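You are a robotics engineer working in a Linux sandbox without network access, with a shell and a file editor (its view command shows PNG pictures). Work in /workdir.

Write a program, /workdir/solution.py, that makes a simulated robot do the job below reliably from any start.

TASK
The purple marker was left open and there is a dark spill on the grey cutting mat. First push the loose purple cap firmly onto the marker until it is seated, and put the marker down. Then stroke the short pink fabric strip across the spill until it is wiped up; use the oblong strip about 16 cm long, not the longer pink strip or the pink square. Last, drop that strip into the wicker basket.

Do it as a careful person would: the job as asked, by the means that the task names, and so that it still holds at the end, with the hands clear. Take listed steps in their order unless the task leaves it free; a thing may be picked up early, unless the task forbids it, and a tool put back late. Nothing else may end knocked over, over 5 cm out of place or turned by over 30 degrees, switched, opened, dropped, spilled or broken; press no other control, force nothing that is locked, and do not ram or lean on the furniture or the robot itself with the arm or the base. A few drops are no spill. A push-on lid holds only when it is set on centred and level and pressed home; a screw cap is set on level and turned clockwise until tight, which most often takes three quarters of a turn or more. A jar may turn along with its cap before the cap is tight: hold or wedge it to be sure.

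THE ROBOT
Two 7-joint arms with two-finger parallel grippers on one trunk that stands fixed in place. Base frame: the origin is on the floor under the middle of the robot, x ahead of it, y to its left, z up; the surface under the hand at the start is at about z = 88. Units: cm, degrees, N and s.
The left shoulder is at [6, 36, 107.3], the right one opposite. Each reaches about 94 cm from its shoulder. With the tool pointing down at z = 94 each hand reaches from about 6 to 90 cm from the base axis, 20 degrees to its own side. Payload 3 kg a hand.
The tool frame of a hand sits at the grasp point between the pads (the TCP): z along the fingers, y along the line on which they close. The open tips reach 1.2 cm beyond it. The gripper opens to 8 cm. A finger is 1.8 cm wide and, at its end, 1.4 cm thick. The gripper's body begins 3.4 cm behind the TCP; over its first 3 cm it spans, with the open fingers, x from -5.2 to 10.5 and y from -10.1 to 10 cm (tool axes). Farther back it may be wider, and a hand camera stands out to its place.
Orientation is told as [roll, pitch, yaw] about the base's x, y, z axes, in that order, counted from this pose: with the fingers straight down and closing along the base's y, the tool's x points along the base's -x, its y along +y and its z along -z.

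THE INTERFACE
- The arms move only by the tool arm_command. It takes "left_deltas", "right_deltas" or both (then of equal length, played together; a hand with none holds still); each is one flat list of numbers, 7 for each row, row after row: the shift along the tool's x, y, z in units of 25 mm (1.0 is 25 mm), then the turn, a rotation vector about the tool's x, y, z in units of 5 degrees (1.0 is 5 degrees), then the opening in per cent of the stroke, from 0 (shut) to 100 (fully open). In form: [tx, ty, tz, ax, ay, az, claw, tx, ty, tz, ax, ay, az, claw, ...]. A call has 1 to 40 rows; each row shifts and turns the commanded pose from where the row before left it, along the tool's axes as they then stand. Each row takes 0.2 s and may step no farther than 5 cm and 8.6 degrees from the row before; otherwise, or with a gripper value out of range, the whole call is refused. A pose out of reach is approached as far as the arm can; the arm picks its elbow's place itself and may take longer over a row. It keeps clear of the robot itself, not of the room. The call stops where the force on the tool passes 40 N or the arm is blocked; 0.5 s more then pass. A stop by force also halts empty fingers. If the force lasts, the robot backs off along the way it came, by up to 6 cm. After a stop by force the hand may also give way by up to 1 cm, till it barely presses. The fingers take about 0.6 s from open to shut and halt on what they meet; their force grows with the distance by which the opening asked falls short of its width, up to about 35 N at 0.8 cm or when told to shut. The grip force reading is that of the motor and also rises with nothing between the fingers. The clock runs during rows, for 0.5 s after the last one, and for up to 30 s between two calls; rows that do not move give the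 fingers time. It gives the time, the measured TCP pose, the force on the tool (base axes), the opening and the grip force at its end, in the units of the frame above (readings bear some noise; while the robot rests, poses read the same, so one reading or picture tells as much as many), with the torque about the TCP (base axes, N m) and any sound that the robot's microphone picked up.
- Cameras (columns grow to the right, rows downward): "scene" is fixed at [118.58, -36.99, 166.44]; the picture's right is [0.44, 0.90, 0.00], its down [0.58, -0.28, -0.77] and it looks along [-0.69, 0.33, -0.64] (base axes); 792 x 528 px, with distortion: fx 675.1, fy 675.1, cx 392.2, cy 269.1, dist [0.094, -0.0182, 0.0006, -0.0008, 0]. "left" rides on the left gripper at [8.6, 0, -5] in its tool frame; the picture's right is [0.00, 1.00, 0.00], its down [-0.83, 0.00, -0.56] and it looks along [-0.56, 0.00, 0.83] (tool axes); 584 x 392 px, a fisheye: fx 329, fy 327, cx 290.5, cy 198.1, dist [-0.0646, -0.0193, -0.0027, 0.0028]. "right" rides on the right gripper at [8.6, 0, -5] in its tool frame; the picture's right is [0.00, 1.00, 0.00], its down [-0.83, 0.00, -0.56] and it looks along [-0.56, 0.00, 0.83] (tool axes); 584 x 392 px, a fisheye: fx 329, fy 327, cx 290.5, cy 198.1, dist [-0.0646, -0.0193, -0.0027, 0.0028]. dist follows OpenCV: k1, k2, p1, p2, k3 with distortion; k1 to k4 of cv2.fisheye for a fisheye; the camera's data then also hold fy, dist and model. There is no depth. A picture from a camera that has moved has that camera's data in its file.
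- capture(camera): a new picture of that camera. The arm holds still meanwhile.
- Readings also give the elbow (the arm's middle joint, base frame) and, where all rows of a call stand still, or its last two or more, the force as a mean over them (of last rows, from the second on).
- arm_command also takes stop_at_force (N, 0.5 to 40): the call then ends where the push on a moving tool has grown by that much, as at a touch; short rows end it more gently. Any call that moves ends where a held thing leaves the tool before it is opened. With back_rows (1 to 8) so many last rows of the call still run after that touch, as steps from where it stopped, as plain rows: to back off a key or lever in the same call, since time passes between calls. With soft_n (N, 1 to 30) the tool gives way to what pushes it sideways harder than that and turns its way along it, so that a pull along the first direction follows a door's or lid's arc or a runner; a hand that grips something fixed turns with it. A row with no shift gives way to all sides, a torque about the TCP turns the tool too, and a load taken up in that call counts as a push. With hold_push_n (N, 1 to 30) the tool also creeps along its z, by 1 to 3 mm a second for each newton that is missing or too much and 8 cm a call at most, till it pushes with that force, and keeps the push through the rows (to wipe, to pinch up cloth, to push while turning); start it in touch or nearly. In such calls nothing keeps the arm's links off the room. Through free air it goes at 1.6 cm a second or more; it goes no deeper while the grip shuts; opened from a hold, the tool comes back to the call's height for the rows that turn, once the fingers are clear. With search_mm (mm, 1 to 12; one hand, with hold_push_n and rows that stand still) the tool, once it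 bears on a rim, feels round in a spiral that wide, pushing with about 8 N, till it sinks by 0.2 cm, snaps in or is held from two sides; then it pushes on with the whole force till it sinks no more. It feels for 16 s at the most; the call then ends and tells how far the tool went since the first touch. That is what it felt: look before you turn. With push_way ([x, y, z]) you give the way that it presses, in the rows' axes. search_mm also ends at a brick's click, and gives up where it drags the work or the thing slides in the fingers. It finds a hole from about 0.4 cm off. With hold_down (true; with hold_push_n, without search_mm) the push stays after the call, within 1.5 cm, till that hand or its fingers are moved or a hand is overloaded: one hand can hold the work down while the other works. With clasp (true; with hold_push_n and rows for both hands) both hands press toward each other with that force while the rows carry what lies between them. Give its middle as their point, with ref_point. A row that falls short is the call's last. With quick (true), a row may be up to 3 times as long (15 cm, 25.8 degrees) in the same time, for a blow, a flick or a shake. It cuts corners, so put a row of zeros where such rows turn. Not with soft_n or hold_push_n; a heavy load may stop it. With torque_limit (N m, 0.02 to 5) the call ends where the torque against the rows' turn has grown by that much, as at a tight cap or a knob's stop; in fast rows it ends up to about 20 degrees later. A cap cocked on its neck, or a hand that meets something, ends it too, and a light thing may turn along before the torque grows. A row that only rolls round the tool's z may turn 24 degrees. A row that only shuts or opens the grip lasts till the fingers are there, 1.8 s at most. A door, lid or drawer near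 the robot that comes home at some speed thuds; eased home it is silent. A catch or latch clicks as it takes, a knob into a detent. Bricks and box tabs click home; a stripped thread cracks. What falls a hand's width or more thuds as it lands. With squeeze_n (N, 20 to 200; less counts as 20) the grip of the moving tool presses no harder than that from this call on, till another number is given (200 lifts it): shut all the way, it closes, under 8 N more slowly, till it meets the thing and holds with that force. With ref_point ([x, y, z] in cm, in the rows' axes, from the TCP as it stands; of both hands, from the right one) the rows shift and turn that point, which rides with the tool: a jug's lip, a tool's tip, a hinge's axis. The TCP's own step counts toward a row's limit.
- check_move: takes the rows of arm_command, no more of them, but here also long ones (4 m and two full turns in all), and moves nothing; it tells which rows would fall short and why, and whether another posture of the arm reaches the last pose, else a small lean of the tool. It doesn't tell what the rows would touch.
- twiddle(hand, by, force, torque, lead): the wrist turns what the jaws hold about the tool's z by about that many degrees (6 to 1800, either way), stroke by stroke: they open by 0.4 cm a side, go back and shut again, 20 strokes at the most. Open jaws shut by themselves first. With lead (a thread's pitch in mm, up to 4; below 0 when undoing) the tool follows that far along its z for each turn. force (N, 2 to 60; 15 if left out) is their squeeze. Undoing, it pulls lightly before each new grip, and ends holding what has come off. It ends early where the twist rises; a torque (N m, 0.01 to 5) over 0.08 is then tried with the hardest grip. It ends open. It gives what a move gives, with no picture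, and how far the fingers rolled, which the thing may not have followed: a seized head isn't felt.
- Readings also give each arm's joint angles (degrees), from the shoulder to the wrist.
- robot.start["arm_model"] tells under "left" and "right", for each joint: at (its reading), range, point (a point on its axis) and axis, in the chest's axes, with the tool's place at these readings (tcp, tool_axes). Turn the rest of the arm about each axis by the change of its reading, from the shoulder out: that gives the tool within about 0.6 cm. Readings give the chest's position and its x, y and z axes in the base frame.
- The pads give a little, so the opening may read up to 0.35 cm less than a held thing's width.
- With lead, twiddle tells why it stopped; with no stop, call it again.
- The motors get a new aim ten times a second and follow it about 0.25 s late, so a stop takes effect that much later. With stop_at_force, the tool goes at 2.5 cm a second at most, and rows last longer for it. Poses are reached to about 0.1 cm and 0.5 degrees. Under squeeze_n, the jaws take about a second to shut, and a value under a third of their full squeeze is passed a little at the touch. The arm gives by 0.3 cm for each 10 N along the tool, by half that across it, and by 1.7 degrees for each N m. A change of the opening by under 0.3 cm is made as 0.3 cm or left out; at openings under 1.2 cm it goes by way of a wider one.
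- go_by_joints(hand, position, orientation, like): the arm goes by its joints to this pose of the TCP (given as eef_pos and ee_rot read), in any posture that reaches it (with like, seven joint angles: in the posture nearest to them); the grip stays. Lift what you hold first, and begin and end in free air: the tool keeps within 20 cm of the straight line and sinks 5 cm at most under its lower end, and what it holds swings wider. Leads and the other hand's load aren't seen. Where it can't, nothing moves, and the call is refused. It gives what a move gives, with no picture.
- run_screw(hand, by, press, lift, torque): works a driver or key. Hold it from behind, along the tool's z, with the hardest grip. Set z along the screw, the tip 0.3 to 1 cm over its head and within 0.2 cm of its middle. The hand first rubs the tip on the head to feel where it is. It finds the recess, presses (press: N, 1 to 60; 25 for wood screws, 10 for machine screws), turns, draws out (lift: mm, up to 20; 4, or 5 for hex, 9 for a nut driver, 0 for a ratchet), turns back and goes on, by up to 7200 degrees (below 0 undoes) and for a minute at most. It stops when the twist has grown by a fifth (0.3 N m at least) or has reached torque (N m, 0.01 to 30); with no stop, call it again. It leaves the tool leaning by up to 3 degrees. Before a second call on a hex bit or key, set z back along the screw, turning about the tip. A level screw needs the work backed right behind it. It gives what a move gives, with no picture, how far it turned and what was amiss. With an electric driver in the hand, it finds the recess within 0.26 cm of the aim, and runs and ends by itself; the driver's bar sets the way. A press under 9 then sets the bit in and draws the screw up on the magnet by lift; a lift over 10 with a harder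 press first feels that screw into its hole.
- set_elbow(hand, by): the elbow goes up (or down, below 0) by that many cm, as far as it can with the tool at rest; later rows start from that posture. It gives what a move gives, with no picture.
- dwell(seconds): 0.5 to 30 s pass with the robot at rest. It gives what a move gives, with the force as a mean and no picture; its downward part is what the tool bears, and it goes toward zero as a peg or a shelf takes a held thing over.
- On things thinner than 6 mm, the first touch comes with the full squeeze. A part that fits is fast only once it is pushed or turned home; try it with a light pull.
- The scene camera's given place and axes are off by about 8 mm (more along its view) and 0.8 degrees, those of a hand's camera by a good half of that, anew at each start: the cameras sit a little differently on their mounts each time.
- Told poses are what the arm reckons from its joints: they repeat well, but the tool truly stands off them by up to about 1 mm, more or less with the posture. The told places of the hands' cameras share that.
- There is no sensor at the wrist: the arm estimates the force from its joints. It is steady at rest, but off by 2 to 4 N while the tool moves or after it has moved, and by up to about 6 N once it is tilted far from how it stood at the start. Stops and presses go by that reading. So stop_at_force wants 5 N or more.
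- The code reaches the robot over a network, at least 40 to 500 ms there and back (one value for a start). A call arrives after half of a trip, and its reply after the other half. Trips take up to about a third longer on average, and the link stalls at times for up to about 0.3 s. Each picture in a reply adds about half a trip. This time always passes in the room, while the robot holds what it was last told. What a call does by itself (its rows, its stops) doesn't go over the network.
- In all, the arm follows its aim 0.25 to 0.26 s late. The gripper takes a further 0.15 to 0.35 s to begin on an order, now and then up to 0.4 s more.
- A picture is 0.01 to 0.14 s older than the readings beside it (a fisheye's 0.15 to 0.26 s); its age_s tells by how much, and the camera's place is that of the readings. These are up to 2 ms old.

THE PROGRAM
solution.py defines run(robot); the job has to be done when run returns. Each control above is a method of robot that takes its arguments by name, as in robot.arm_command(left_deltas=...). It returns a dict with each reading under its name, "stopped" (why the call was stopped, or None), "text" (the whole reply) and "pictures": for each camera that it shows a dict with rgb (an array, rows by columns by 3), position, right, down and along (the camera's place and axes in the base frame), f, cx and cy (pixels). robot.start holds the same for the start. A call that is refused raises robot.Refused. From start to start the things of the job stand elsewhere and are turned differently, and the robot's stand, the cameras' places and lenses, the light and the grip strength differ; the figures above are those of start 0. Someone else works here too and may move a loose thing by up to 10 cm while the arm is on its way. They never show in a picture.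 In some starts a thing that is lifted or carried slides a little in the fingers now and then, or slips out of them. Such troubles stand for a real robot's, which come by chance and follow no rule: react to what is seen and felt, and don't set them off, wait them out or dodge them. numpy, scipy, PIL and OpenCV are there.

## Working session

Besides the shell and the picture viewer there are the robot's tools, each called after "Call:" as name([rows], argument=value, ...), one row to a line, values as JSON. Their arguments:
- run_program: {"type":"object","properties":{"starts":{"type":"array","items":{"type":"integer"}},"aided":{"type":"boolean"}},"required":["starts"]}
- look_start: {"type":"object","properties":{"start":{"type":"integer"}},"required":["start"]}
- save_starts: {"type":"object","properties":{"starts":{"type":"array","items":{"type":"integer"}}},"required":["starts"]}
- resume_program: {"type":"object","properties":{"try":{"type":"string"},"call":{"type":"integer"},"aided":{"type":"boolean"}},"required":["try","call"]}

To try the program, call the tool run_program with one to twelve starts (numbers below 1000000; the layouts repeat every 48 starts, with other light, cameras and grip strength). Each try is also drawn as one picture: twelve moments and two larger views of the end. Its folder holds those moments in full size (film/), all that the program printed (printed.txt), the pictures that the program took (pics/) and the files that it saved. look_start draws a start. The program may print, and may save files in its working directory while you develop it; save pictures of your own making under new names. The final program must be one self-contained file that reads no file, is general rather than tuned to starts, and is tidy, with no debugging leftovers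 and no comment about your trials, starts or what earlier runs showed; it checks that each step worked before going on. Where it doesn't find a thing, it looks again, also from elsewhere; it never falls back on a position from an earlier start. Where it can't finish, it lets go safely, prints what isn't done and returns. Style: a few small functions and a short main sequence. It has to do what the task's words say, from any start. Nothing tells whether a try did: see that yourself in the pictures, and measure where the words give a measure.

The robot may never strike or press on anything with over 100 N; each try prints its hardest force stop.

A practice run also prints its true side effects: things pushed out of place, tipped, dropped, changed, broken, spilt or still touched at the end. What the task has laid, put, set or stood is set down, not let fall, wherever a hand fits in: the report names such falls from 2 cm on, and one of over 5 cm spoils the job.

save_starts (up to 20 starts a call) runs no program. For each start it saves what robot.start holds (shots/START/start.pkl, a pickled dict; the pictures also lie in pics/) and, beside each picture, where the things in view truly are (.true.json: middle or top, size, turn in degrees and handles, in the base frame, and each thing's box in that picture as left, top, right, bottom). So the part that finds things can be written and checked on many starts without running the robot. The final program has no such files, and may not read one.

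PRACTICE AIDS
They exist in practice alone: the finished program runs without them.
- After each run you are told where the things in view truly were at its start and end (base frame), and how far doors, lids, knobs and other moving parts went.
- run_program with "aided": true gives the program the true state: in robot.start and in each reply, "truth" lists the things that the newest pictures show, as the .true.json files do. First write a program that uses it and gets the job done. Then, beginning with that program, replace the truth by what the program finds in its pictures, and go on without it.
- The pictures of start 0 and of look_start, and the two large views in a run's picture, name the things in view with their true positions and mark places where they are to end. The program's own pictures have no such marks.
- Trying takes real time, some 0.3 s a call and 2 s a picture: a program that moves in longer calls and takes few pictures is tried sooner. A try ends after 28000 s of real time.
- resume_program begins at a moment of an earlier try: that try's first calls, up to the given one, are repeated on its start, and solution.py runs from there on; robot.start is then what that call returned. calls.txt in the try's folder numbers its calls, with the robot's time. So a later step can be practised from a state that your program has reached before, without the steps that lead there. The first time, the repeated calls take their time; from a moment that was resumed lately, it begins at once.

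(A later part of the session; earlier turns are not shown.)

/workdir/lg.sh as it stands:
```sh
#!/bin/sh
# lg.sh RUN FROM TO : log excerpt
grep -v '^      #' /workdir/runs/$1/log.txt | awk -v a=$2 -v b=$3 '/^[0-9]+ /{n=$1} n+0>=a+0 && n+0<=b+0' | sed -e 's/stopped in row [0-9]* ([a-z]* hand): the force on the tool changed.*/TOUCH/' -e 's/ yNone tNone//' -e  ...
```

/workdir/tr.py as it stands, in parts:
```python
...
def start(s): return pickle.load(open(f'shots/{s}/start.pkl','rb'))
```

Call:
run_program(starts=[20,7,8,9,10,11], aided=true)

```text
start 20: the program ran to its end; ended at 244 s after 129 calls; force stops 0; side effects: none; picture: runs/012_start20/film.png
truly, at the start (base frame, cm): purple fabric marker middle [41.5, -12.4, 88.5], turned -94.0 degrees; short pink fabric strip middle [78.8, -12.3, 88.3], its own corners [[76.9, -4.0, 88.3], [74.4, -19.7, 88.3], [80.6, -20.7, 88.3], [83.2, -4.8, 88.3]], 100% lying open; wicker basket middle [34.4, -64.0, 93.5], turned 80.0 degrees; thread tension dial middle [68.9, -57.1, 112.3], turned to 90.0 degrees (shut 0.0, open 180.0); thread take-up lever middle [69.8, -60.8, 114.1], slid to 0.0 (shut -0.1, open 4.0); start and stop key middle [69.6, -56.5, 105.5], slid to -0.0 (shut 0.0, open 0.3); backstitch key middle [69.4, -58.9, 105.5], slid to -0.0 (shut 0.0, open 0.3); blue star square middle [54.4, -37.5, 88.0], its own corners [[48.6, -31.8, 88.0], [48.7, -43.2, 88.0], [60.1, -43.1, 88.0], [60.0, -31.8, 88.0]], 100% lying open; pink flower square middle [52.8, -51.4, 88.0], its own corners [[48.4, -44.6, 88.0], [46.1, -55.8, 88.0], [57.3, -58.1, 88.0], [59.5, -47.0, 88.0]], 100% lying open; bobbin cover middle [67.0, -57.9, 95.5], slid to 0.0 (shut 0.0, open 3.4); red dotted scrap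 middle [34.2, -58.8, 88.8], its own corners [[33.5, -63.1, 88.8], [38.4, -58.1, 88.8], [34.9, -54.6, 88.8], [30.0, -59.6, 88.8]], 100% lying open; sewing speed slider middle [67.7, -73.4, 112.6], slid to 0.0 (shut 0.0, open 4.4); presser bar middle [75.3, -58.5, 102.3], slid to 0.8 (shut 0.0, open 0.8); bobbin middle [69.0, -58.1, 94.7], turned -94.0 degrees; bobbin middle [66.4, -43.8, 88.6], turned -94.0 degrees; purple marker cap middle [37.9, -2.1, 89.8], turned -94.0 degrees
truly, at the end (base frame, cm): purple fabric marker middle [39.2, -11.9, 88.6], turned -95.0 degrees; short pink fabric strip middle [35.3, -63.0, 89.3], its own corners [[31.1, -60.7, 89.4], [31.1, -61.6, 88.8], [32.9, -66.1, 89.0], [36.6, -60.5, 88.8]], 44% lying open; wicker basket middle [34.4, -64.0, 93.5], turned 80.0 degrees; green dotted scrap middle [33.5, -69.0, 88.8], its own corners [[36.9, -71.7, 88.8], [35.0, -65.0, 88.8], [30.1, -66.2, 88.8], [32.0, -73.0, 88.8]], 100% lying open; red dotted scrap middle [34.2, -58.8, 88.8], its own corners [[33.5, -63.1, 88.8], [38.4, -58.1, 88.8], [34.9, -54.6, 88.8], [30.0, -59.6, 88.8]], 100% lying open; sewing speed slider middle [67.7, -73.4, 112.6], slid to 0.0 (shut 0.0, open 4.4); thread tension dial middle [68.9, -57.1, 112.3], turned to 90.0 degrees (shut 0.0, open 180.0); start and stop key middle [69.6, -56.5, 105.5], slid to -0.0 (shut 0.0, open 0.3); pink flower square middle [52.8, -51.4, 88.0], its own corners [[48.4, -44.6, 88.0], [46.1, -55.8, 88.0], [57.3, -58.1, 88.0], [59.5, -47.0, 88.0]], 100% lying open; stitch length dial middle [65.0, -85.2, 103.0], turned to 60.0 degrees (shut 0.0, open 180.0); feed dog switch middle [64.7, -68.3, 92.8], slid to 0.0 (shut 0.0, open 2.0); bobbin cover middle [67.0, -57.9, 95.5], slid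 to 0.0 (shut 0.0, open 3.4); bobbin winder shaft middle [71.6, -85.3, 117.4], turned to 0.0 degrees (shut 0.0, open 360.0); thread spool middle [75.6, -78.1, 119.8], turned -94.0 degrees; bobbin middle [69.0, -58.1, 94.7], turned -94.0 degrees; bobbin winder lever middle [71.4, -88.2, 118.0], slid to 0.0 (shut 0.0, open 1.2)
truly, parts that move: thread tension dial turns from 0 (shut) to 180 (open) degrees: 90 at the start, 90 to 90 on the way, 90 at the end; thread take-up lever slides from -1 (shut) to 40 (open) mm: 0 at the start, 0 to 0 on the way, 0 at the end; start and stop key slides from 0 (shut) to 3 (open) mm: -0 at the start, -0 to -0 on the way, -0 at the end; backstitch key slides from 0 (shut) to 3 (open) mm: -0 at the start, -0 to -0 on the way, -0 at the end; bobbin cover slides from 0 (shut) to 34 (open) mm: 0 at the start, 0 to 0 on the way, 0 at the end; sewing speed slider slides from 0 (shut) to 44 (open) mm: 0 at the start, 0 to 0 on the way, 0 at the end; presser bar slides from 0 (shut) to 8 (open) mm: 8 at the start, 8 to 8 on the way, 8 at the end; presser foot slides from 0 (shut) to 4 (open) mm: -0 at the start, -0 to -0 on the way, -0 at the end
[13 t20] Trying to cap the marker and put it down: the right hand did not get where it should.
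[41 t64] Trying to cap the marker and put it down: the right hand lost what it held.
[62 t100] Trying to cap the marker and put it down: the cap did not go over the nib.
[71 t120] Trying to cap the marker and put it down: the cap did not go over the nib.
[88 t158] spare 0.19940470698030222
[129 t243] Done.

start 7: the program ran to its end; ended at 161 s after 79 calls; force stops 0; side effects: none; picture: runs/012_start7/film.png
truly, at the start (base frame, cm): purple fabric marker middle [44.7, 8.4, 88.5], turned -95.0 degrees; short pink fabric strip middle [82.0, 8.2, 88.3], its own corners [[80.1, 16.6, 88.3], [77.5, 0.8, 88.3], [83.7, -0.2, 88.3], [86.4, 15.7, 88.3]], 100% lying open; wicker basket middle [50.6, -21.2, 93.5], turned 107.0 degrees; thread tension dial middle [71.7, -36.4, 112.3], turned to 90.0 degrees (shut 0.0, open 180.0); thread take-up lever middle [72.6, -40.2, 114.1], slid to 0.0 (shut -0.1, open 4.0); start and stop key middle [72.4, -35.9, 105.5], slid to -0.0 (shut 0.0, open 0.3); backstitch key middle [72.2, -38.3, 105.5], slid to -0.0 (shut 0.0, open 0.3); red dotted scrap middle [48.1, -16.7, 88.9], its own corners [[49.4, -20.8, 88.9], [51.6, -14.2, 88.9], [46.9, -12.5, 88.9], [44.7, -19.2, 88.8]], 100% lying open; blue star square middle [57.3, -16.7, 88.0], its own corners [[51.6, -11.0, 88.0], [51.6, -22.4, 88.0], [63.0, -22.4, 88.0], [63.0, -11.0, 88.0]], 100% lying open; needle bar middle [76.4, -37.9, 102.9], slid to 0.0 (shut 0.0, open 3.0); green dotted scrap middle [51.9, -26.0, 88.9], its own corners [[56.2, -27.0, 88.9], [51.5, -21.8, 88.9], [47.7, -25.0, 88.9], [52.4, -30.3, 88.9]], 100% lying open; presser bar middle [78.1, -38.0, 102.3], slid to 0.8 (shut 0.0, open 0.8); bobbin middle [69.3, -23.2, 88.6],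 turned -95.0 degrees; bobbin cover middle [69.8, -37.3, 95.5], slid to 0.0 (shut 0.0, open 3.4); pink flower square middle [55.7, -30.6, 88.0], its own corners [[51.3, -23.8, 88.0], [48.9, -35.0, 88.0], [60.0, -37.4, 88.0], [62.4, -26.3, 88.0]], 100% lying open; bobbin middle [71.8, -37.5, 94.7], turned -95.0 degrees
truly, at the end (base frame, cm): purple fabric marker middle [44.2, 7.6, 88.6], turned -95.0 degrees; short pink fabric strip middle [50.7, -21.0, 89.7], its own corners [[53.2, -22.4, 90.8], [48.8, -25.7, 89.1], [52.8, -23.2, 88.9], [53.7, -16.4, 88.9]], 45% lying open; wicker basket middle [50.6, -21.2, 93.5], turned 107.0 degrees; thread tension dial middle [71.7, -36.4, 112.3], turned to 90.0 degrees (shut 0.0, open 180.0); start and stop key middle [72.4, -35.9, 105.5], slid to -0.0 (shut 0.0, open 0.3); green dotted scrap middle [51.9, -26.0, 88.9], its own corners [[56.2, -27.0, 88.9], [51.5, -21.8, 88.9], [47.7, -25.0, 88.9], [52.4, -30.3, 88.9]], 100% lying open; red dotted scrap middle [48.1, -16.5, 88.9], its own corners [[49.4, -20.7, 88.9], [51.6, -14.1, 88.9], [46.9, -12.4, 88.9], [44.7, -19.0, 88.8]], 100% lying open; blue star square middle [57.3, -16.7, 88.0], its own corners [[51.6, -11.0, 88.0], [51.6, -22.4, 88.0], [63.0, -22.4, 88.0], [63.0, -11.0, 88.0]], 100% lying open; pink flower square middle [55.7, -30.6, 88.0], its own corners [[51.3, -23.8, 88.0], [48.9, -35.0, 88.0], [60.0, -37.4, 88.0], [62.4, -26.3, 88.0]], 100% lying open; bobbin middle [69.3, -23.2, 88.6], turned -95.0 degrees; sewing speed slider middle [70.4, -52.8, 112.6], slid to 0.0 (shut 0.0, open 4.4); presser foot middle [77.5, -37.9, 97.3], slid to -0.0 (shut 0.0, open 0.4); bobbin middle [73.4, -24.7, 88.6], turned -95.0 degrees; feed dog switch middle [67.4,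 -47.6, 92.8], slid to 0.0 (shut 0.0, open 2.0); empty bobbin middle [77.6, -23.9, 88.6], turned -95.0 degrees; purple marker cap middle [49.8, 7.1, 88.6], turned 91.0 degrees
truly, parts that move: thread tension dial turns from 0 (shut) to 180 (open) degrees: 90 at the start, 90 to 90 on the way, 90 at the end; thread take-up lever slides from -1 (shut) to 40 (open) mm: 0 at the start, 0 to 0 on the way, 0 at the end; start and stop key slides from 0 (shut) to 3 (open) mm: -0 at the start, -0 to -0 on the way, -0 at the end; backstitch key slides from 0 (shut) to 3 (open) mm: -0 at the start, -0 to -0 on the way, -0 at the end; needle bar slides from 0 (shut) to 30 (open) mm: 0 at the start, 0 to 0 on the way, 0 at the end; presser bar slides from 0 (shut) to 8 (open) mm: 8 at the start, 8 to 8 on the way, 8 at the end; bobbin cover slides from 0 (shut) to 34 (open) mm: 0 at the start, 0 to 0 on the way, 0 at the end; stitch length dial turns from 0 (shut) to 180 (open) degrees: 60 at the start, 60 to 60 on the way, 60 at the end
[38 t66] spare 0.22051996460140177
[79 t161] Done.

start 8: the program ran to its end; ended at 175 s after 79 calls; force stops 0; side effects: none; picture: runs/012_start8/film.png
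truly, at the start (base frame, cm): purple fabric marker middle [42.7, 8.5, 88.5], turned -93.0 degrees; short pink fabric strip middle [80.0, 9.3, 88.3], its own corners [[77.9, 17.6, 88.3], [75.7, 1.7, 88.3], [82.0, 0.9, 88.3], [84.3, 16.8, 88.3]], 100% lying open; wicker basket middle [41.8, -39.3, 93.5], turned 175.0 degrees; thread tension dial middle [70.9, -35.7, 112.3], turned to 90.0 degrees (shut 0.0, open 180.0); thread take-up lever middle [71.9, -39.4, 114.1], slid to 0.0 (shut -0.1, open 4.0); start and stop key middle [71.6, -35.1, 105.5], slid to -0.0 (shut 0.0, open 0.3); backstitch key middle [71.4, -37.5, 105.5], slid to -0.0 (shut 0.0, open 0.3); needle bar middle [75.6, -37.0, 102.9], slid to 0.0 (shut 0.0, open 3.0); purple marker cap middle [38.9, 18.7, 89.8], turned -93.0 degrees; presser bar middle [77.3, -37.0, 102.3], slid to 0.8 (shut 0.0, open 0.8); blue star square middle [56.0, -16.3, 88.0], its own corners [[50.2, -10.7, 88.0], [50.5, -22.1, 88.0], [61.9, -21.9, 88.0], [61.5, -10.5, 88.0]], 100% lying open; bobbin cover middle [69.1, -36.6, 95.5], slid to 0.0 (shut 0.0, open 3.4); sewing speed slider middle [70.0, -52.0, 112.6], slid to 0.0 (shut 0.0, open 4.4); bobbin middle [68.1, -22.5, 88.6], turned -93.0 degrees; bobbin middle [71.0, -36.7, 94.7], turned -93.0 degrees; presser foot middle [76.8, -37.0, 97.3], slid to -0.0 (shut 0.0, open 0.4)
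truly, at the end (base frame, cm): purple fabric marker middle [40.4, 8.5, 88.6], turned -93.0 degrees; short pink fabric strip middle [40.0, -37.5, 89.4], its own corners [[34.4, -37.0, 88.9], [39.1, -41.8, 89.5], [40.2, -36.4, 88.9], [36.7, -35.8, 88.9]], 44% lying open; wicker basket middle [41.8, -39.3, 93.5], turned 175.0 degrees; thread tension dial middle [70.9, -35.7, 112.3], turned to 90.0 degrees (shut 0.0, open 180.0); thread take-up lever middle [71.9, -39.4, 114.1], slid to 0.0 (shut -0.1, open 4.0); sewing speed slider middle [70.0, -52.0, 112.6], slid to 0.0 (shut 0.0, open 4.4); green dotted scrap middle [46.8, -39.9, 88.9], its own corners [[49.3, -36.3, 88.9], [42.7, -38.7, 88.9], [44.3, -43.4, 88.8], [50.9, -41.0, 88.9]], 100% lying open; red dotted scrap middle [36.7, -39.9, 88.9], its own corners [[41.0, -40.3, 89.0], [35.7, -35.8, 88.9], [32.3, -39.5, 88.8], [37.7, -44.1, 88.8]], 100% lying open; backstitch key middle [71.4, -37.5, 105.5], slid to -0.0 (shut 0.0, open 0.3); start and stop key middle [71.6, -35.1, 105.5], slid to -0.0 (shut 0.0, open 0.3); pink flower square middle [54.7, -30.3, 88.0], its own corners [[50.1, -23.6, 88.0], [48.1, -34.8, 88.0], [59.3, -36.9, 88.0], [61.3, -25.7, 88.0]], 100% lying open; bobbin cover middle [69.1, -36.6, 95.5], slid to 0.0 (shut 0.0, open 3.4); needle bar middle [75.6, -37.0, 102.9], slid to 0.0 (shut 0.0, open 3.0); feed dog switch middle [66.9, -46.9, 92.8], slid to 0.0 (shut 0.0, open 2.0); bobbin middle [71.0, -36.7, 94.7], turned -93.0 degrees; stitch length dial middle [67.5, -63.9, 103.0], turned to 60.0 degrees (shut 0.0, open 180.0)
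truly, parts that move: thread tension dial turns from 0 (shut) to 180 (open) degrees: 90 at the start, 90 to 90 on the way, 90 at the end; thread take-up lever slides from -1 (shut) to 40 (open) mm: 0 at the start, 0 to 0 on the way, 0 at the end; start and stop key slides from 0 (shut) to 3 (open) mm: -0 at the start, -0 to -0 on the way, -0 at the end; backstitch key slides from 0 (shut) to 3 (open) mm: -0 at the start, -0 to -0 on the way, -0 at the end; needle bar slides from 0 (shut) to 30 (open) mm: 0 at the start, 0 to 0 on the way, 0 at the end; presser bar slides from 0 (shut) to 8 (open) mm: 8 at the start, 8 to 8 on the way, 8 at the end; bobbin cover slides from 0 (shut) to 34 (open) mm: 0 at the start, 0 to 0 on the way, 0 at the end; sewing speed slider slides from 0 (shut) to 44 (open) mm: 0 at the start, 0 to 0 on the way, 0 at the end
[38 t70] spare 0.3438089209009325
[79 t174] Done.

start 9: the program ran to its end; ended at 165 s after 79 calls; force stops 0; side effects: none; picture: runs/012_start9/film.png
truly, at the start (base frame, cm): purple fabric marker middle [40.0, 7.8, 88.5], turned -85.0 degrees; short pink fabric strip middle [76.7, 14.0, 88.3], its own corners [[73.5, 21.9, 88.3], [73.6, 5.9, 88.3], [79.9, 6.0, 88.3], [79.8, 22.1, 88.3]], 100% lying open; wicker basket middle [46.4, -43.5, 93.5], turned 113.0 degrees; thread tension dial middle [74.3, -31.8, 112.3], turned to 90.0 degrees (shut 0.0, open 180.0); thread take-up lever middle [75.8, -35.3, 114.1], slid to 0.0 (shut -0.1, open 4.0); start and stop key middle [74.8, -31.1, 105.5], slid to -0.0 (shut 0.0, open 0.3); backstitch key middle [75.0, -33.5, 105.5], slid to -0.0 (shut 0.0, open 0.3); presser bar middle [80.8, -32.2, 102.3], slid to 0.8 (shut 0.0, open 0.8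); bobbin cover middle [72.6, -32.9, 95.5], slid to 0.0 (shut 0.0, open 3.4); presser foot middle [80.3, -32.2, 97.3], slid to -0.0 (shut 0.0, open 0.4); bobbin middle [74.5, -32.7, 94.7], turned -85.0 degrees; sewing speed slider middle [75.8, -48.1, 112.6], slid to 0.0 (shut 0.0, open 4.4); bobbin middle [69.6, -19.1, 88.6], turned -85.0 degrees; bobbin middle [73.9, -20.0, 88.6], turned -85.0 degrees; blue star square middle [56.7, -14.8, 88.0], its own corners [[50.1, -10.1, 88.0], [52.1, -21.4, 88.0], [63.3, -19.5, 88.0], [61.3, -8.3, 88.0]], 100% lying open; empty bobbin middle [78.0, -18.4, 88.6], turned -85.0 degrees
truly, at the end (base frame, cm): purple fabric marker middle [37.9, 6.1, 88.6], turned -84.0 degrees; short pink fabric strip middle [46.4, -44.7, 89.2], its own corners [[42.7, -41.0, 88.9], [42.0, -49.6, 88.8], [47.9, -51.8, 88.8], [47.2, -41.4, 88.9]], 72% lying open; wicker basket middle [46.4, -43.5, 93.5], turned 113.0 degrees; thread tension dial middle [74.3, -31.8, 112.3], turned to 90.0 degrees (shut 0.0, open 180.0); green dotted scrap middle [48.3, -48.2, 88.8], its own corners [[52.6, -48.5, 88.8], [47.2, -44.1, 88.9], [43.9, -47.9, 88.8], [49.3, -52.3, 88.8]], 100% lying open; red dotted scrap middle [43.1, -39.0, 88.8], its own corners [[45.0, -43.0, 88.8], [46.2, -36.1, 88.8], [41.3, -35.1, 88.8], [40.1, -42.0, 88.8]], 100% lying open; stitch length dial middle [75.0, -60.2, 103.0], turned to 60.0 degrees (shut 0.0, open 180.0); pink flower square middle [57.5, -28.8, 88.0], its own corners [[52.0, -22.9, 88.0], [51.6, -34.2, 88.0], [62.9, -34.7, 88.0], [63.3, -23.4, 88.0]], 100% lying open; bobbin cover middle [72.6, -32.9, 95.5], slid to 0.0 (shut 0.0, open 3.4); feed dog switch middle [72.0, -43.5, 92.8], slid to 0.0 (shut 0.0,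 open 2.0); bobbin winder shaft middle [81.5, -59.2, 117.4], turned to 0.0 degrees (shut 0.0, open 360.0); thread spool middle [84.2, -51.5, 119.8], turned -85.0 degrees; bobbin winder lever middle [81.8, -62.1, 118.0], slid to 0.0 (shut 0.0, open 1.2); bobbin middle [74.5, -32.7, 94.7], turned -85.0 degrees; sewing machine middle [81.5, -45.7, 105.7], turned -85.0 degrees; blue and cream quilt unit middle [68.1, 58.1, 88.3], its own corners [[54.1, 62.4, 88.3], [55.2, 51.5, 88.3], [81.6, 53.9, 88.3], [80.6, 64.7, 88.3]], 100% lying open
truly, parts that move: thread tension dial turns from 0 (shut) to 180 (open) degrees: 90 at the start, 90 to 90 on the way, 90 at the end; thread take-up lever slides from -1 (shut) to 40 (open) mm: 0 at the start, 0 to 0 on the way, 0 at the end; start and stop key slides from 0 (shut) to 3 (open) mm: -0 at the start, -0 to -0 on the way, -0 at the end; backstitch key slides from 0 (shut) to 3 (open) mm: -0 at the start, -0 to -0 on the way, -0 at the end; presser bar slides from 0 (shut) to 8 (open) mm: 8 at the start, 8 to 8 on the way, 8 at the end; bobbin cover slides from 0 (shut) to 34 (open) mm: 0 at the start, 0 to 0 on the way, 0 at the end; presser foot slides from 0 (shut) to 4 (open) mm: -0 at the start, -0 to -0 on the way, -0 at the end; sewing speed slider slides from 0 (shut) to 44 (open) mm: 0 at the start, 0 to 0 on the way, 0 at the end
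[38 t67] spare 0.1585449641499279
[79 t164] Done.

start 10: the program ran to its end; ended at 112 s after 74 calls; force stops 5, the hardest at 50 N; side effects: none; picture: runs/012_start10/film.png
truly, at the start (base frame, cm): purple fabric marker middle [43.2, 6.2, 88.5], turned -92.0 degrees; short pink fabric strip middle [80.4, 8.0, 88.3], its own corners [[78.1, 16.3, 88.3], [76.3, 0.4, 88.3], [82.6, -0.3, 88.3], [84.4, 15.7, 88.3]], 100% lying open; wicker basket middle [40.3, -15.3, 93.5], turned -19.0 degrees; thread tension dial middle [72.6, -37.1, 112.3], turned to 90.0 degrees (shut 0.0, open 180.0); thread take-up lever middle [73.7, -40.9, 114.1], slid to 0.0 (shut -0.1, open 4.0); start and stop key middle [73.2, -36.6, 105.5], slid to -0.0 (shut 0.0, open 0.3); backstitch key middle [73.2, -39.0, 105.5], slid to -0.0 (shut 0.0, open 0.3); needle bar middle [77.3, -38.3, 102.9], slid to 0.0 (shut 0.0, open 3.0); blue star square middle [57.2, -18.2, 88.0], its own corners [[51.1, -12.8, 88.0], [51.8, -24.2, 88.0], [63.1, -23.6, 88.0], [62.5, -12.3, 88.0]], 100% lying open; presser bar middle [79.0, -38.3, 102.3], slid to 0.8 (shut 0.0, open 0.8); purple marker cap middle [39.1, 16.3, 89.8], turned -92.0 degrees; red dotted scrap middle [45.4, -16.0, 88.9], its own corners [[41.3, -14.6, 88.8], [45.4, -20.3, 88.9], [49.5, -17.4, 88.9], [45.4, -11.8, 88.9]], 100% lying open; bobbin cover middle [70.7, -38.1, 95.5], slid to 0.0 (shut 0.0, open 3.4); bobbin middle [69.4, -24.0, 88.6], turned -92.0 degrees; sewing speed slider middle [72.2, -53.5, 112.6], slid to 0.0 (shut 0.0, open 4.4); bobbin middle [72.7, -38.1, 94.7], turned -92.0 degrees
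truly, at the end (base frame, cm): purple fabric marker middle [42.3, -0.7, 88.5], turned -94.0 degrees; short pink fabric strip middle [80.4, 8.0, 88.3], its own corners [[78.1, 16.3, 88.3], [76.3, 0.4, 88.3], [82.6, -0.3, 88.3], [84.4, 15.7, 88.3]], 100% lying open; wicker basket middle [40.0, -17.2, 93.5], turned -21.0 degrees; sewing speed slider middle [72.2, -53.5, 112.6], slid to 0.0 (shut 0.0, open 4.4); thread take-up lever middle [73.7, -40.9, 114.1], slid to 0.0 (shut -0.1, open 4.0); thread tension dial middle [72.6, -37.1, 112.3], turned to 90.0 degrees (shut 0.0, open 180.0); stitch length dial middle [69.9, -65.5, 103.0], turned to 60.0 degrees (shut 0.0, open 180.0); start and stop key middle [73.2, -36.6, 105.5], slid to -0.0 (shut 0.0, open 0.3); bobbin winder shaft middle [76.6, -65.3, 117.4], turned to 0.0 degrees (shut 0.0, open 360.0); thread spool middle [80.2, -57.9, 119.8], turned -92.0 degrees; feed dog switch middle [68.9, -48.5, 92.8], slid to 0.0 (shut 0.0, open 2.0); bobbin cover middle [70.7, -38.1, 95.5], slid to 0.0 (shut 0.0, open 3.4); sewing machine middle [78.2, -51.8, 105.7], turned -92.0 degrees; pink flower square middle [56.3, -32.4, 88.0], its own corners [[51.4, -26.0, 88.0], [50.0, -37.3, 88.0], [61.2, -38.8, 88.0], [62.6, -27.5, 88.0]], 100% lying open; presser foot lever middle [80.4, -45.0, 105.0], turned to 0.0 degrees (shut 0.0, open 50.0); bobbin middle [72.7, -38.1, 94.7], turned -92.0 degrees
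truly, parts that move: thread tension dial turns from 0 (shut) to 180 (open) degrees: 90 at the start, 90 to 90 on the way, 90 at the end; thread take-up lever slides from -1 (shut) to 40 (open) mm: 0 at the start, 0 to 0 on the way, 0 at the end; start and stop key slides from 0 (shut) to 3 (open) mm: -0 at the start, -0 to -0 on the way, -0 at the end; backstitch key slides from 0 (shut) to 3 (open) mm: -0 at the start, -0 to -0 on the way, -0 at the end; needle bar slides from 0 (shut) to 30 (open) mm: 0 at the start, 0 to 0 on the way, 0 at the end; presser bar slides from 0 (shut) to 8 (open) mm: 8 at the start, 8 to 8 on the way, 8 at the end; bobbin cover slides from 0 (shut) to 34 (open) mm: 0 at the start, 0 to 0 on the way, 0 at the end; sewing speed slider slides from 0 (shut) to 44 (open) mm: 0 at the start, 0 to 0 on the way, 0 at the end
[22 t34] Trying to cap the marker and put it down: the fingers did not close on it.
[30 t46] Trying to cap the marker and put it down: the right hand did not get where it should.
[38 t58] Trying to cap the marker and put it down: the right hand did not get where it should.
[49 t72] Trying to cap the marker and put it down: the right hand did not get where it should.
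[58 t84] Trying to cap the marker and put it down: the right hand did not get where it should.
[67 t96] Trying to cap the marker and put it down: the right hand did not get where it should.
[67 t96] Not done: cap the marker and put it down; wipe up the spill; drop the strip into the basket

start 11: the program ran to its end; ended at 177 s after 93 calls; force stops 1, the hardest at 62 N; side effects: none; picture: runs/012_start11/film.png
truly, at the start (base frame, cm): purple fabric marker middle [41.2, 14.0, 88.5], turned -87.0 degrees; short pink fabric strip middle [78.1, 19.3, 88.3], its own corners [[75.1, 27.3, 88.3], [74.8, 11.3, 88.3], [81.1, 11.2, 88.3], [81.4, 27.3, 88.3]], 100% lying open; wicker basket middle [41.3, -24.8, 93.5], turned 1.0 degrees; thread tension dial middle [74.6, -26.4, 112.3], turned to 90.0 degrees (shut 0.0, open 180.0); thread take-up lever middle [76.0, -30.0, 114.1], slid to 0.0 (shut -0.1, open 4.0); start and stop key middle [75.1, -25.8, 105.5], slid to -0.0 (shut 0.0, open 0.3); backstitch key middle [75.3, -28.2, 105.5], slid to -0.0 (shut 0.0, open 0.3); blue star square middle [57.4, -9.0, 88.0], its own corners [[50.9, -4.2, 88.0], [52.6, -15.4, 88.0], [63.9, -13.8, 88.0], [62.2, -2.6, 88.0]], 100% lying open; needle bar middle [79.4, -27.2, 102.9], slid to 0.0 (shut 0.0, open 3.0); bobbin middle [70.2, -13.7, 88.6], turned -86.0 degrees; presser bar middle [81.1, -27.0, 102.3], slid to 0.8 (shut 0.0, open 0.8); bobbin cover middle [72.8, -27.5, 95.5], slid to 0.0 (shut 0.0, open 3.4); purple marker cap middle [36.2, 23.7, 89.8], turned -86.0 degrees; pink flower square middle [57.8, -23.0, 88.0], its own corners [[52.5, -17.0, 88.0], [51.8, -28.3, 88.0], [63.1, -29.1, 88.0], [63.8, -17.7, 88.0]], 100% lying open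; red dotted scrap middle [46.4, -23.7, 88.9], its own corners [[42.1, -23.8, 88.8], [47.9, -27.7, 88.9], [50.8, -23.6, 88.9], [45.0, -19.7, 88.9]], 100% lying open; bobbin middle [74.5, -14.6, 88.6], turned -86.0 degrees
truly, at the end (base frame, cm): purple fabric marker middle [40.1, 15.8, 88.6], turned -85.0 degrees; short pink fabric strip middle [41.5, -20.9, 89.2], its own corners [[37.1, -17.3, 88.8], [37.5, -23.0, 88.9], [41.7, -26.0, 88.8], [38.6, -23.3, 88.9]], 60% lying open; wicker basket middle [41.3, -24.8, 93.5], turned 1.0 degrees; green dotted scrap middle [36.3, -24.7, 88.8], its own corners [[34.2, -28.5, 88.8], [40.5, -25.5, 88.9], [38.5, -21.0, 88.8], [32.1, -24.0, 88.8]], 100% lying open; red dotted scrap middle [46.5, -23.7, 88.9], its own corners [[42.1, -23.8, 88.8], [47.9, -27.7, 88.9], [50.8, -23.6, 88.9], [45.0, -19.7, 88.9]], 100% lying open; thread tension dial middle [74.6, -26.4, 112.3], turned to 90.0 degrees (shut 0.0, open 180.0); thread take-up lever middle [76.0, -30.0, 114.1], slid to 0.0 (shut -0.1, open 4.0); pink flower square middle [57.8, -23.0, 88.0], its own corners [[52.5, -17.0, 88.0], [51.8, -28.3, 88.0], [63.1, -29.1, 88.0], [63.8, -17.7, 88.0]], 100% lying open; start and stop key middle [75.1, -25.8, 105.5], slid to -0.0 (shut 0.0, open 0.3); backstitch key middle [75.3, -28.2, 105.5], slid to -0.0 (shut 0.0, open 0.3); blue star square middle [57.4, -9.0, 88.0], its own corners [[50.9, -4.2, 88.0], [52.6, -15.4, 88.0], [63.9, -13.8, 88.0], [62.2, -2.6, 88.0]], 100% lying open; sewing speed slider middle [75.6, -42.8, 112.6], slid to 0.0 (shut 0.0, open 4.4); bobbin cover middle [72.8, -27.5, 95.5], slid to 0.0 (shut 0.0, open 3.4); needle bar middle [79.4, -27.2, 102.9], slid to 0.0 (shut 0.0, open 3.0); bobbin middle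 [74.8, -27.4, 94.7], turned -86.0 degrees; blue and cream quilt unit middle [70.6, 63.5, 88.3], its own corners [[56.7, 68.2, 88.3], [57.5, 57.3, 88.3], [84.1, 59.0, 88.3], [83.3, 69.9, 88.3]], 100% lying open
truly, parts that move: thread tension dial turns from 0 (shut) to 180 (open) degrees: 90 at the start, 90 to 90 on the way, 90 at the end; thread take-up lever slides from -1 (shut) to 40 (open) mm: 0 at the start, 0 to 0 on the way, 0 at the end; start and stop key slides from 0 (shut) to 3 (open) mm: -0 at the start, -0 to -0 on the way, -0 at the end; backstitch key slides from 0 (shut) to 3 (open) mm: -0 at the start, -0 to -0 on the way, -0 at the end; needle bar slides from 0 (shut) to 30 (open) mm: 0 at the start, 0 to 0 on the way, 0 at the end; presser bar slides from 0 (shut) to 8 (open) mm: 8 at the start, 8 to 8 on the way, 8 at the end; bobbin cover slides from 0 (shut) to 34 (open) mm: 0 at the start, 0 to 0 on the way, 0 at the end; presser foot slides from 0 (shut) to 4 (open) mm: -0 at the start, -0 to -0 on the way, -0 at the end
[34 t55] Trying to cap the marker and put it down: the right hand lost what it held.
[52 t78] spare 0.14638803130258093
[93 t177] Done.
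```

```bash
cd /workdir && ./lg.sh 012_start10 10 38 215 | grep -v see_basket
```

```text
10 t17.4 L take_marker>travel rows 11  [50.09,49.93,102.91] [-0.2,-0.1,-0.1] F [-2.1,0.2,0.2] gap 1.2 8.0 gf 33.2 
11 t19.4 R take_marker>find_basket>look_down_on>travel rows 5  [42.02,-15.99,120.95] [0.1,19.8,-0.1] F [-0.3,-0.5,0.3] gap 1.2 8.0 gf 0.1 
12 capture right take_marker>find_basket>look_down_on
      TRUE mk [43.2,6.2,88.5] y-92.0 t90 | cap [50.2,49.8,101.9] y-92.0 t0
13 t22.6 R take_marker>approach>travel rows 7  [43.6,4.78,103.07] [-0.1,0.5,25.0] F [-1.5,-2.7,0.4] gap 1.2 4.69 gf 0.1 
14 capture right take_marker>approach
      TRUE mk [43.2,6.2,88.5] y-92.0 t90 | cap [50.2,49.8,101.9] y-92.0 t0
      -> see_marker ([43.36,6.09,88.55] [1.0,-0.03,0.0]) 0.0s
15 t24.6 R take_marker>approach>travel rows 2  [43.35,6.22,96.5] [0.1,-0.1,23.1] F [-0.9,-2.0,-0.2] gap 1.2 4.69 gf 0.0 
16 capture right take_marker>approach
      TRUE mk [43.2,6.2,88.5] y-92.0 t90 | cap [50.2,49.8,101.9] y-92.0 t0
      -> see_marker ([43.47,6.13,88.55] [1.0,-0.03,0.0]) 0.0s
17 t26.3 R take_marker>pick>reach_down>travel rows 1  [43.55,6.12,96.46] [0.1,-0.1,23.6] F [-1.7,-1.9,1.7] gap 1.2 4.69 gf 0.0 
18 t27.5 R take_marker>pick>reach_down rows 2  [43.45,6.11,92.85] [0.1,-0.1,23.6] F [-0.8,0.2,1.4] gap 1.2 4.69 gf 0.0 
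19 t29.8 R take_marker>pick>reach_down rows 1 {'stop_at_force': 8} [43.46,6.14,89.35] [-0.2,-0.1,23.2] F [-0.7,-2.2,1.8] gap 1.2 4.69 gf 0.1 
20 t31.4 R take_marker>pick>grip rows 1  [43.47,6.13,89.35] [-0.2,-0.1,23.2] F [-0.6,-2.4,1.7] gap 1.2 0.0 gf 25.5 
21 t32.9 R take_marker>pick>grip rows 1  [43.47,6.13,89.35] [-0.2,-0.1,23.2] F [-0.7,-2.3,1.8] gap 1.2 3.0 gf 0.0 
22 t34.3 R take_marker>pick>rise rows 3  [43.42,6.08,96.54] [-0.2,-0.2,23.2] F [0.0,-0.6,0.4] gap 1.2 3.0 gf 0.0 
!! Trying to cap the marker and put it down: the fingers did not close on it.
23 t36.1 L take_marker>travel rows 1  [50.02,50.15,102.96] [0.2,0.2,0.0] F [-1.9,0.2,0.7] gap 1.2 3.0 gf 32.7 
24 t39.0 R take_marker>find_basket>look_down_on>travel rows 10  [40.46,-15.15,121.05] [0.0,19.9,0.2] F [-2.0,0.3,-0.4] gap 1.2 3.0 gf 0.1 
25 capture right take_marker>find_basket>look_down_on
      TRUE mk [42.3,-0.7,88.5] y-94.0 t90 | cap [50.2,50.1,101.9] y-92.0 t0
26 t42.3 R take_marker>approach>travel rows 8  [43.44,6.12,102.92] [0.1,0.4,28.5] F [-0.3,-0.3,0.6] gap 1.2 4.99 gf 0.1 
27 capture right take_marker>approach
      TRUE mk [42.3,-0.7,88.5] y-94.0 t90 | cap [50.2,50.1,101.9] y-92.0 t0
      -> see_marker ([42.6,-0.83,88.55] [1.0,-0.06,0.0]) 0.0s
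28 t44.5 R take_marker>approach>travel rows 3  [42.64,-0.81,103.0] [0.0,-0.5,26.1] F [-0.4,0.5,1.0] gap 1.2 4.99 gf 0.1 
29 capture right take_marker>approach
      TRUE mk [42.3,-0.7,88.5] y-94.0 t90 | cap [50.2,50.1,101.9] y-92.0 t0
      -> see_marker ([42.49,-0.84,88.55] [1.0,-0.05,0.0]) 0.0s
30 t46.5 R take_marker>approach>travel rows 2  [42.57,-0.87,98.4] [-0.4,0.1,26.8] F [-0.1,0.6,1.6] gap 1.2 4.99 gf 0.1 stops so far: 1, the hardest at 49 N; stopped in row 2 (right hand): the force on the tool passe
!! Trying to cap the marker and put it down: the right hand did not get where it should.
31 t47.5 L take_marker>travel rows 1  [49.99,49.98,102.93] [0.2,0.2,-0.1] F [-1.2,0.4,-1.2] gap 1.2 4.99 gf 33.2 stops so far: 1, the hardest at 49 N
32 t50.0 R take_marker>find_basket>look_down_on>travel rows 8  [39.94,-15.17,121.02] [0.2,19.8,0.2] F [-0.8,-0.9,-0.2] gap 1.2 4.99 gf 0.1 stops so far: 1, the hardest at 49 N
33 capture right take_marker>find_basket>look_down_on
      TRUE mk [42.3,-0.7,88.5] y-94.0 t90 | cap [50.2,49.9,101.8] y-92.0 t0
34 t53.4 R take_marker>approach>travel rows 8  [43.53,6.1,102.93] [-0.1,0.5,23.2] F [1.4,-0.3,-1.7] gap 1.2 4.69 gf 0.0 stops so far: 1, the hardest at 49 N
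35 capture right take_marker>approach
      TRUE mk [42.3,-0.7,88.5] y-94.0 t90 | cap [50.2,50.0,101.8] y-92.0 t0
      -> see_marker ([42.54,-0.78,88.55] [1.0,-0.07,0.0]) 0.0s
36 t55.4 R take_marker>approach>travel rows 3  [42.52,-0.82,102.98] [0.1,-0.4,21.2] F [-0.2,1.0,1.6] gap 1.2 4.69 gf 0.0 stops so far: 1, the hardest at 49 N
37 capture right take_marker>approach
      TRUE mk [42.3,-0.7,88.5] y-94.0 t90 | cap [50.1,49.9,101.9] y-92.0 t0
      -> see_marker ([42.5,-0.84,88.55] [1.0,-0.06,0.0]) 0.0s
38 t57.6 R take_marker>approach>travel rows 2  [42.62,-0.85,96.8] [-0.2,0.5,21.7] F [-1.7,-1.6,1.5] gap 1.2 4.69 gf 0.0 stops so far: 2, the hardest at 49 N; stopped in row 2 (right hand): the force on the tool pass
!! Trying to cap the marker and put it down: the right hand did not get where it should.
```

```bash
cd /workdir && ./lg.sh 012_start11 20 46 215 | grep -v see_basket
```

```text
20 t27.9 R take_marker>pick>grip rows 1  [41.32,14.07,89.43] [-0.1,-0.1,3.2] F [1.7,0.0,1.0] gap 1.19 0.89 gf 45.1 
21 t29.2 R take_marker>pick>rise rows 3  [41.37,13.98,96.51] [-0.2,0.0,3.2] F [0.0,-0.3,-0.4] gap 1.19 0.89 gf 45.1 
22 t30.1 L push_cap_on>line_up>travel rows 1  [50.02,49.95,102.97] [-0.1,0.1,-0.1] F [-0.6,0.1,-0.5] gap 1.19 0.89 gf 44.4 
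23 t33.2 R push_cap_on>line_up>travel rows 12  [52.07,10.03,102.97] [0.4,-25.0,69.6] F [-0.2,0.6,-1.6] gap 1.19 0.88 gf 44.8 
24 t36.0 L push_cap_on>line_up rows 10  [58.99,28.55,111.28] [-65.2,0.3,-20.3] F [-3.5,1.9,-1.6] gap 1.19 0.88 gf 45.5 
25 t37.7 L push_cap_on>line_up rows 5  [56.36,21.59,107.83] [-65.0,0.2,-20.2] F [-2.7,0.7,-1.5] gap 1.19 0.88 gf 44.7 
26 capture left push_cap_on>line_up
      TRUE mk [52.2,10.3,102.1] y-10.0 t65 | cap [56.2,20.5,107.4] y-100.0 t65
      -> see_held_cap ([-0.01,0.0,1.16] [-0.03,0.0,1.0]) 0.0s
      -> see_held_marker ([52.04,10.13,101.98] [0.32,0.85,0.41]) 0.0s
27 t39.6 L push_cap_on rows 4  [55.27,18.72,106.09] [-65.4,1.2,-21.2] F [-2.6,1.4,0.3] gap 1.19 0.88 gf 44.4 
28 t42.1 L push_cap_on rows 10 {'stop_at_force': 5} [54.56,16.84,105.17] [-65.5,1.2,-21.7] F [-2.6,0.8,-0.8] gap 1.19 0.88 gf 44.9 TOUCH
29 t45.7 L push_cap_on rows 3 {'hold_push_n': 27, 'search_mm': 3} [54.16,15.25,104.1] [-65.2,0.8,-20.5] F [-1.8,1.6,-0.5] gap 1.19 0.88 gf 44.6 the left tool went since the first touch: [-0.35, -1.42, -0.95]; heard:
30 t47.3 L push_cap_on>grip rows 1  [54.15,15.27,104.1] [-65.2,0.8,-20.5] F [-2.6,0.3,-0.8] gap 2.99 0.88 gf 0.1 
31 t48.6 L push_cap_on rows 3  [55.75,19.51,106.21] [-65.2,0.8,-20.5] F [-2.2,-0.6,-0.9] gap 2.99 0.88 gf 0.1 
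32 t49.9 L push_cap_on rows 3  [58.59,27.21,109.9] [-65.2,0.9,-20.5] F [-1.8,0.0,-1.4] gap 2.99 0.88 gf 0.1 
33 t52.6 L put_marker_back>lay_marker>travel rows 10  [49.99,50.0,103.07] [0.0,-0.2,-0.3] F [0.1,0.3,0.4] gap 2.99 0.88 gf 0.1 
34 t55.2 R put_marker_back>lay_marker>set_down>travel rows 14  [41.84,15.02,103.09] [1.5,-3.2,13.3] F [1.4,0.6,0.4] gap 2.99 0.0 gf 34.8 heard: thud; stopped in row 10 (right hand): the held thing left the tool; the
!! Trying to cap the marker and put it down: the right hand lost what it held.
35 t56.1 L take_marker>travel rows 1  [49.98,49.97,102.98] [0.0,-0.2,-0.3] F [-0.1,-0.2,-0.2] gap 2.99 0.0 gf 0.0 
36 t59.0 R take_marker>find_basket>look_down_on>travel rows 11  [40.67,-24.42,120.98] [0.3,19.5,0.1] F [1.1,2.9,-1.6] gap 2.99 0.0 gf 35.0 
37 capture right take_marker>find_basket>look_down_on
      TRUE mk [43.3,14.1,88.7] y-72.0 t88 | cap [48.6,15.8,88.9] y-95.0 t88
38 t62.9 R take_marker>approach>travel rows 12  [40.1,15.85,102.86] [-0.4,0.5,4.9] F [1.0,-1.5,-0.3] gap 2.99 3.0 gf 0.0 
39 capture right take_marker>approach
      TRUE mk [43.3,14.1,88.7] y-72.0 t88 | cap [48.6,15.8,88.9] y-95.0 t88
      -> see_marker ([43.27,14.12,88.55] [0.95,0.31,0.0]) 0.0s
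40 t64.4 R take_marker>approach>travel rows 2  [43.32,14.04,96.54] [0.1,0.2,17.8] F [-0.1,1.3,-0.6] gap 2.99 3.0 gf 0.0 
41 capture right take_marker>approach
      TRUE mk [43.3,14.1,88.7] y-72.0 t88 | cap [48.6,15.8,88.9] y-95.0 t88
      -> see_marker ([43.41,14.15,88.55] [0.95,0.31,0.0]) 0.0s
42 t65.8 R take_marker>pick>reach_down>travel rows 1  [43.41,14.17,96.4] [-0.1,-0.4,18.2] F [1.7,0.6,0.0] gap 2.99 3.0 gf 0.0 
43 t66.9 R take_marker>pick>reach_down rows 2  [43.44,14.16,92.83] [0.0,0.1,18.2] F [0.2,1.3,1.1] gap 2.99 3.0 gf 0.1 
44 t69.0 R take_marker>pick>reach_down rows 1 {'stop_at_force': 8} [43.37,14.19,89.44] [0.1,0.1,18.2] F [0.9,-0.1,2.5] gap 2.99 3.0 gf 0.1 
45 t70.4 R take_marker>pick>grip rows 1  [43.36,14.18,89.44] [0.1,0.1,18.2] F [0.9,-0.2,2.4] gap 2.99 0.92 gf 45.4 
46 t71.7 R take_marker>pick>rise rows 3  [43.35,14.12,96.47] [0.1,0.1,18.1] F [0.3,-0.3,-0.9] gap 2.99 0.92 gf 44.7 
```

```bash
cd /workdir && sed -n 16,20p runs/012_start10/calls.txt; cat > solution.py <<'E'
def run(robot):
    def show(tag):
        r = robot.capture(camera="right")
        print(tag, [(t['centre'], t.get('yaw')) for t in r['truth'] if t['name'] == 'purple fabric marker'])
    show(robot.start['right_eef_pos'])
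    for _ in range(3):
        r = robot.arm_command(right_deltas=[0, 0, 0.46, 0, 0, 0, 58.6], stop_at_force=8)
        show((r['right_eef_pos'], r['right_wrist_force']))
E
```

```text
16 24.9 s capture
17 26.3 s arm_command
18 27.5 s arm_command
19 29.8 s arm_command
20 31.4 s arm_command
```

Call:
resume_program(try="runs/012_start10", call=18, aided=true)

```text
start 10: the program ran to its end; ended at 34 s after 7 calls; force stops 0; side effects: marker/cap is still touched; picture: runs/013_start10/film.png
truly, at the start (base frame, cm): purple fabric marker middle [43.2, 6.2, 88.5], turned -92.0 degrees; short pink fabric strip middle [80.4, 8.0, 88.3], its own corners [[78.1, 16.3, 88.3], [76.3, 0.4, 88.3], [82.6, -0.3, 88.3], [84.4, 15.7, 88.3]], 100% lying open; wicker basket middle [40.3, -15.3, 93.5], turned -19.0 degrees; thread tension dial middle [72.6, -37.1, 112.3], turned to 90.0 degrees (shut 0.0, open 180.0); thread take-up lever middle [73.7, -40.9, 114.1], slid to 0.0 (shut -0.1, open 4.0); start and stop key middle [73.2, -36.6, 105.5], slid to -0.0 (shut 0.0, open 0.3); backstitch key middle [73.2, -39.0, 105.5], slid to -0.0 (shut 0.0, open 0.3); needle bar middle [77.3, -38.3, 102.9], slid to 0.0 (shut 0.0, open 3.0); blue star square middle [57.2, -18.2, 88.0], its own corners [[51.1, -12.8, 88.0], [51.8, -24.2, 88.0], [63.1, -23.6, 88.0], [62.5, -12.3, 88.0]], 100% lying open; presser bar middle [79.0, -38.3, 102.3], slid to 0.8 (shut 0.0, open 0.8); purple marker cap middle [39.1, 16.3, 89.8], turned -92.0 degrees; red dotted scrap middle [45.4, -16.0, 88.9], its own corners [[41.3, -14.6, 88.8], [45.4, -20.3, 88.9], [49.5, -17.4, 88.9], [45.4, -11.8, 88.9]], 100% lying open; bobbin cover middle [70.7, -38.1, 95.5], slid to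 0.0 (shut 0.0, open 3.4); bobbin middle [69.4, -24.0, 88.6], turned -92.0 degrees; sewing speed slider middle [72.2, -53.5, 112.6], slid to 0.0 (shut 0.0, open 4.4); bobbin middle [72.7, -38.1, 94.7], turned -92.0 degrees
truly, at the end (base frame, cm): purple fabric marker middle [42.3, -0.7, 88.5], turned -94.0 degrees; short pink fabric strip middle [80.4, 8.0, 88.3], its own corners [[78.1, 16.3, 88.3], [76.3, 0.4, 88.3], [82.6, -0.3, 88.3], [84.4, 15.7, 88.3]], 100% lying open; wicker basket middle [40.3, -15.3, 93.5], turned -19.0 degrees; purple marker cap middle [50.2, 49.8, 101.8], turned -92.0 degrees; green dotted scrap middle [35.6, -13.6, 88.8], its own corners [[32.3, -16.5, 88.8], [39.3, -15.7, 88.8], [38.9, -10.7, 88.8], [31.9, -11.5, 88.8]], 100% lying open; red dotted scrap middle [45.4, -16.0, 88.9], its own corners [[41.3, -14.6, 88.8], [45.4, -20.3, 88.9], [49.5, -17.4, 88.9], [45.4, -11.8, 88.9]], 100% lying open; blue star square middle [57.2, -18.2, 88.0], its own corners [[51.1, -12.8, 88.0], [51.8, -24.2, 88.0], [63.1, -23.6, 88.0], [62.5, -12.3, 88.0]], 100% lying open; clear quilting ruler middle [74.5, 59.5, 88.5], turned -92.0 degrees; blue and cream quilt unit middle [77.0, 52.8, 88.3], its own corners [[63.6, 58.8, 88.3], [63.4, 47.8, 88.3], [90.0, 47.0, 88.3], [90.2, 57.9, 88.3]], 100% lying open; grey cutting mat middle [84.5, 47.1, 88.1], turned -92.0 degrees; bobbin middle [69.4, -24.0, 88.6], turned -92.0 degrees; long pink fabric strip middle [65.6, 83.7, 88.3], its own corners [[53.8, 85.2, 88.3], [54.7, 78.9, 88.3], [77.0, 82.2, 88.3], [76.9, 88.4, 88.3]], 100% lying open; pink flower square middle [56.2, -32.2, 88.0], its own corners [[51.5, -25.7, 88.0], [49.8, -36.9, 88.0], [61.0, -38.7, 88.0], [62.7, -27.5, 88.0]], 100% lying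 open; blue fabric offcut middle [85.8, 7.0, 88.3], its own corners [[84.6, 12.3, 88.3], [84.9, 0.2, 88.3], [88.6, 0.2, 88.3], [87.3, 7.1, 88.3]], 100% lying open; bobbin middle [73.6, -25.4, 88.6], turned -92.0 degrees
truly, parts that move: thread tension dial turns from 0 (shut) to 180 (open) degrees: 90 at the start, 90 to 90 on the way, 90 at the end; thread take-up lever slides from -1 (shut) to 40 (open) mm: 0 at the start, 0 to 0 on the way, 0 at the end; start and stop key slides from 0 (shut) to 3 (open) mm: -0 at the start, -0 to -0 on the way, -0 at the end; backstitch key slides from 0 (shut) to 3 (open) mm: -0 at the start, -0 to -0 on the way, -0 at the end; needle bar slides from 0 (shut) to 30 (open) mm: 0 at the start, 0 to 0 on the way, 0 at the end; presser bar slides from 0 (shut) to 8 (open) mm: 8 at the start, 8 to 8 on the way, 8 at the end; bobbin cover slides from 0 (shut) to 34 (open) mm: 0 at the start, 0 to 0 on the way, 0 at the end; sewing speed slider slides from 0 (shut) to 44 (open) mm: 0 at the start, 0 to 0 on the way, 0 at the end
[43.48, 6.09, 92.83] [([42.3, -0.7, 88.5], -94.0)]
([43.47, 6.06, 91.72], [-0.9, -2.0, 1.2]) [([42.3, -0.7, 88.5], -94.0)]
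([43.45, 6.09, 90.58], [-0.3, -1.6, 0.8]) [([42.3, -0.7, 88.5], -94.0)]
([43.47, 6.12, 89.41], [-0.8, -2.1, 2.0]) [([42.3, -0.7, 88.5], -94.0)]
```

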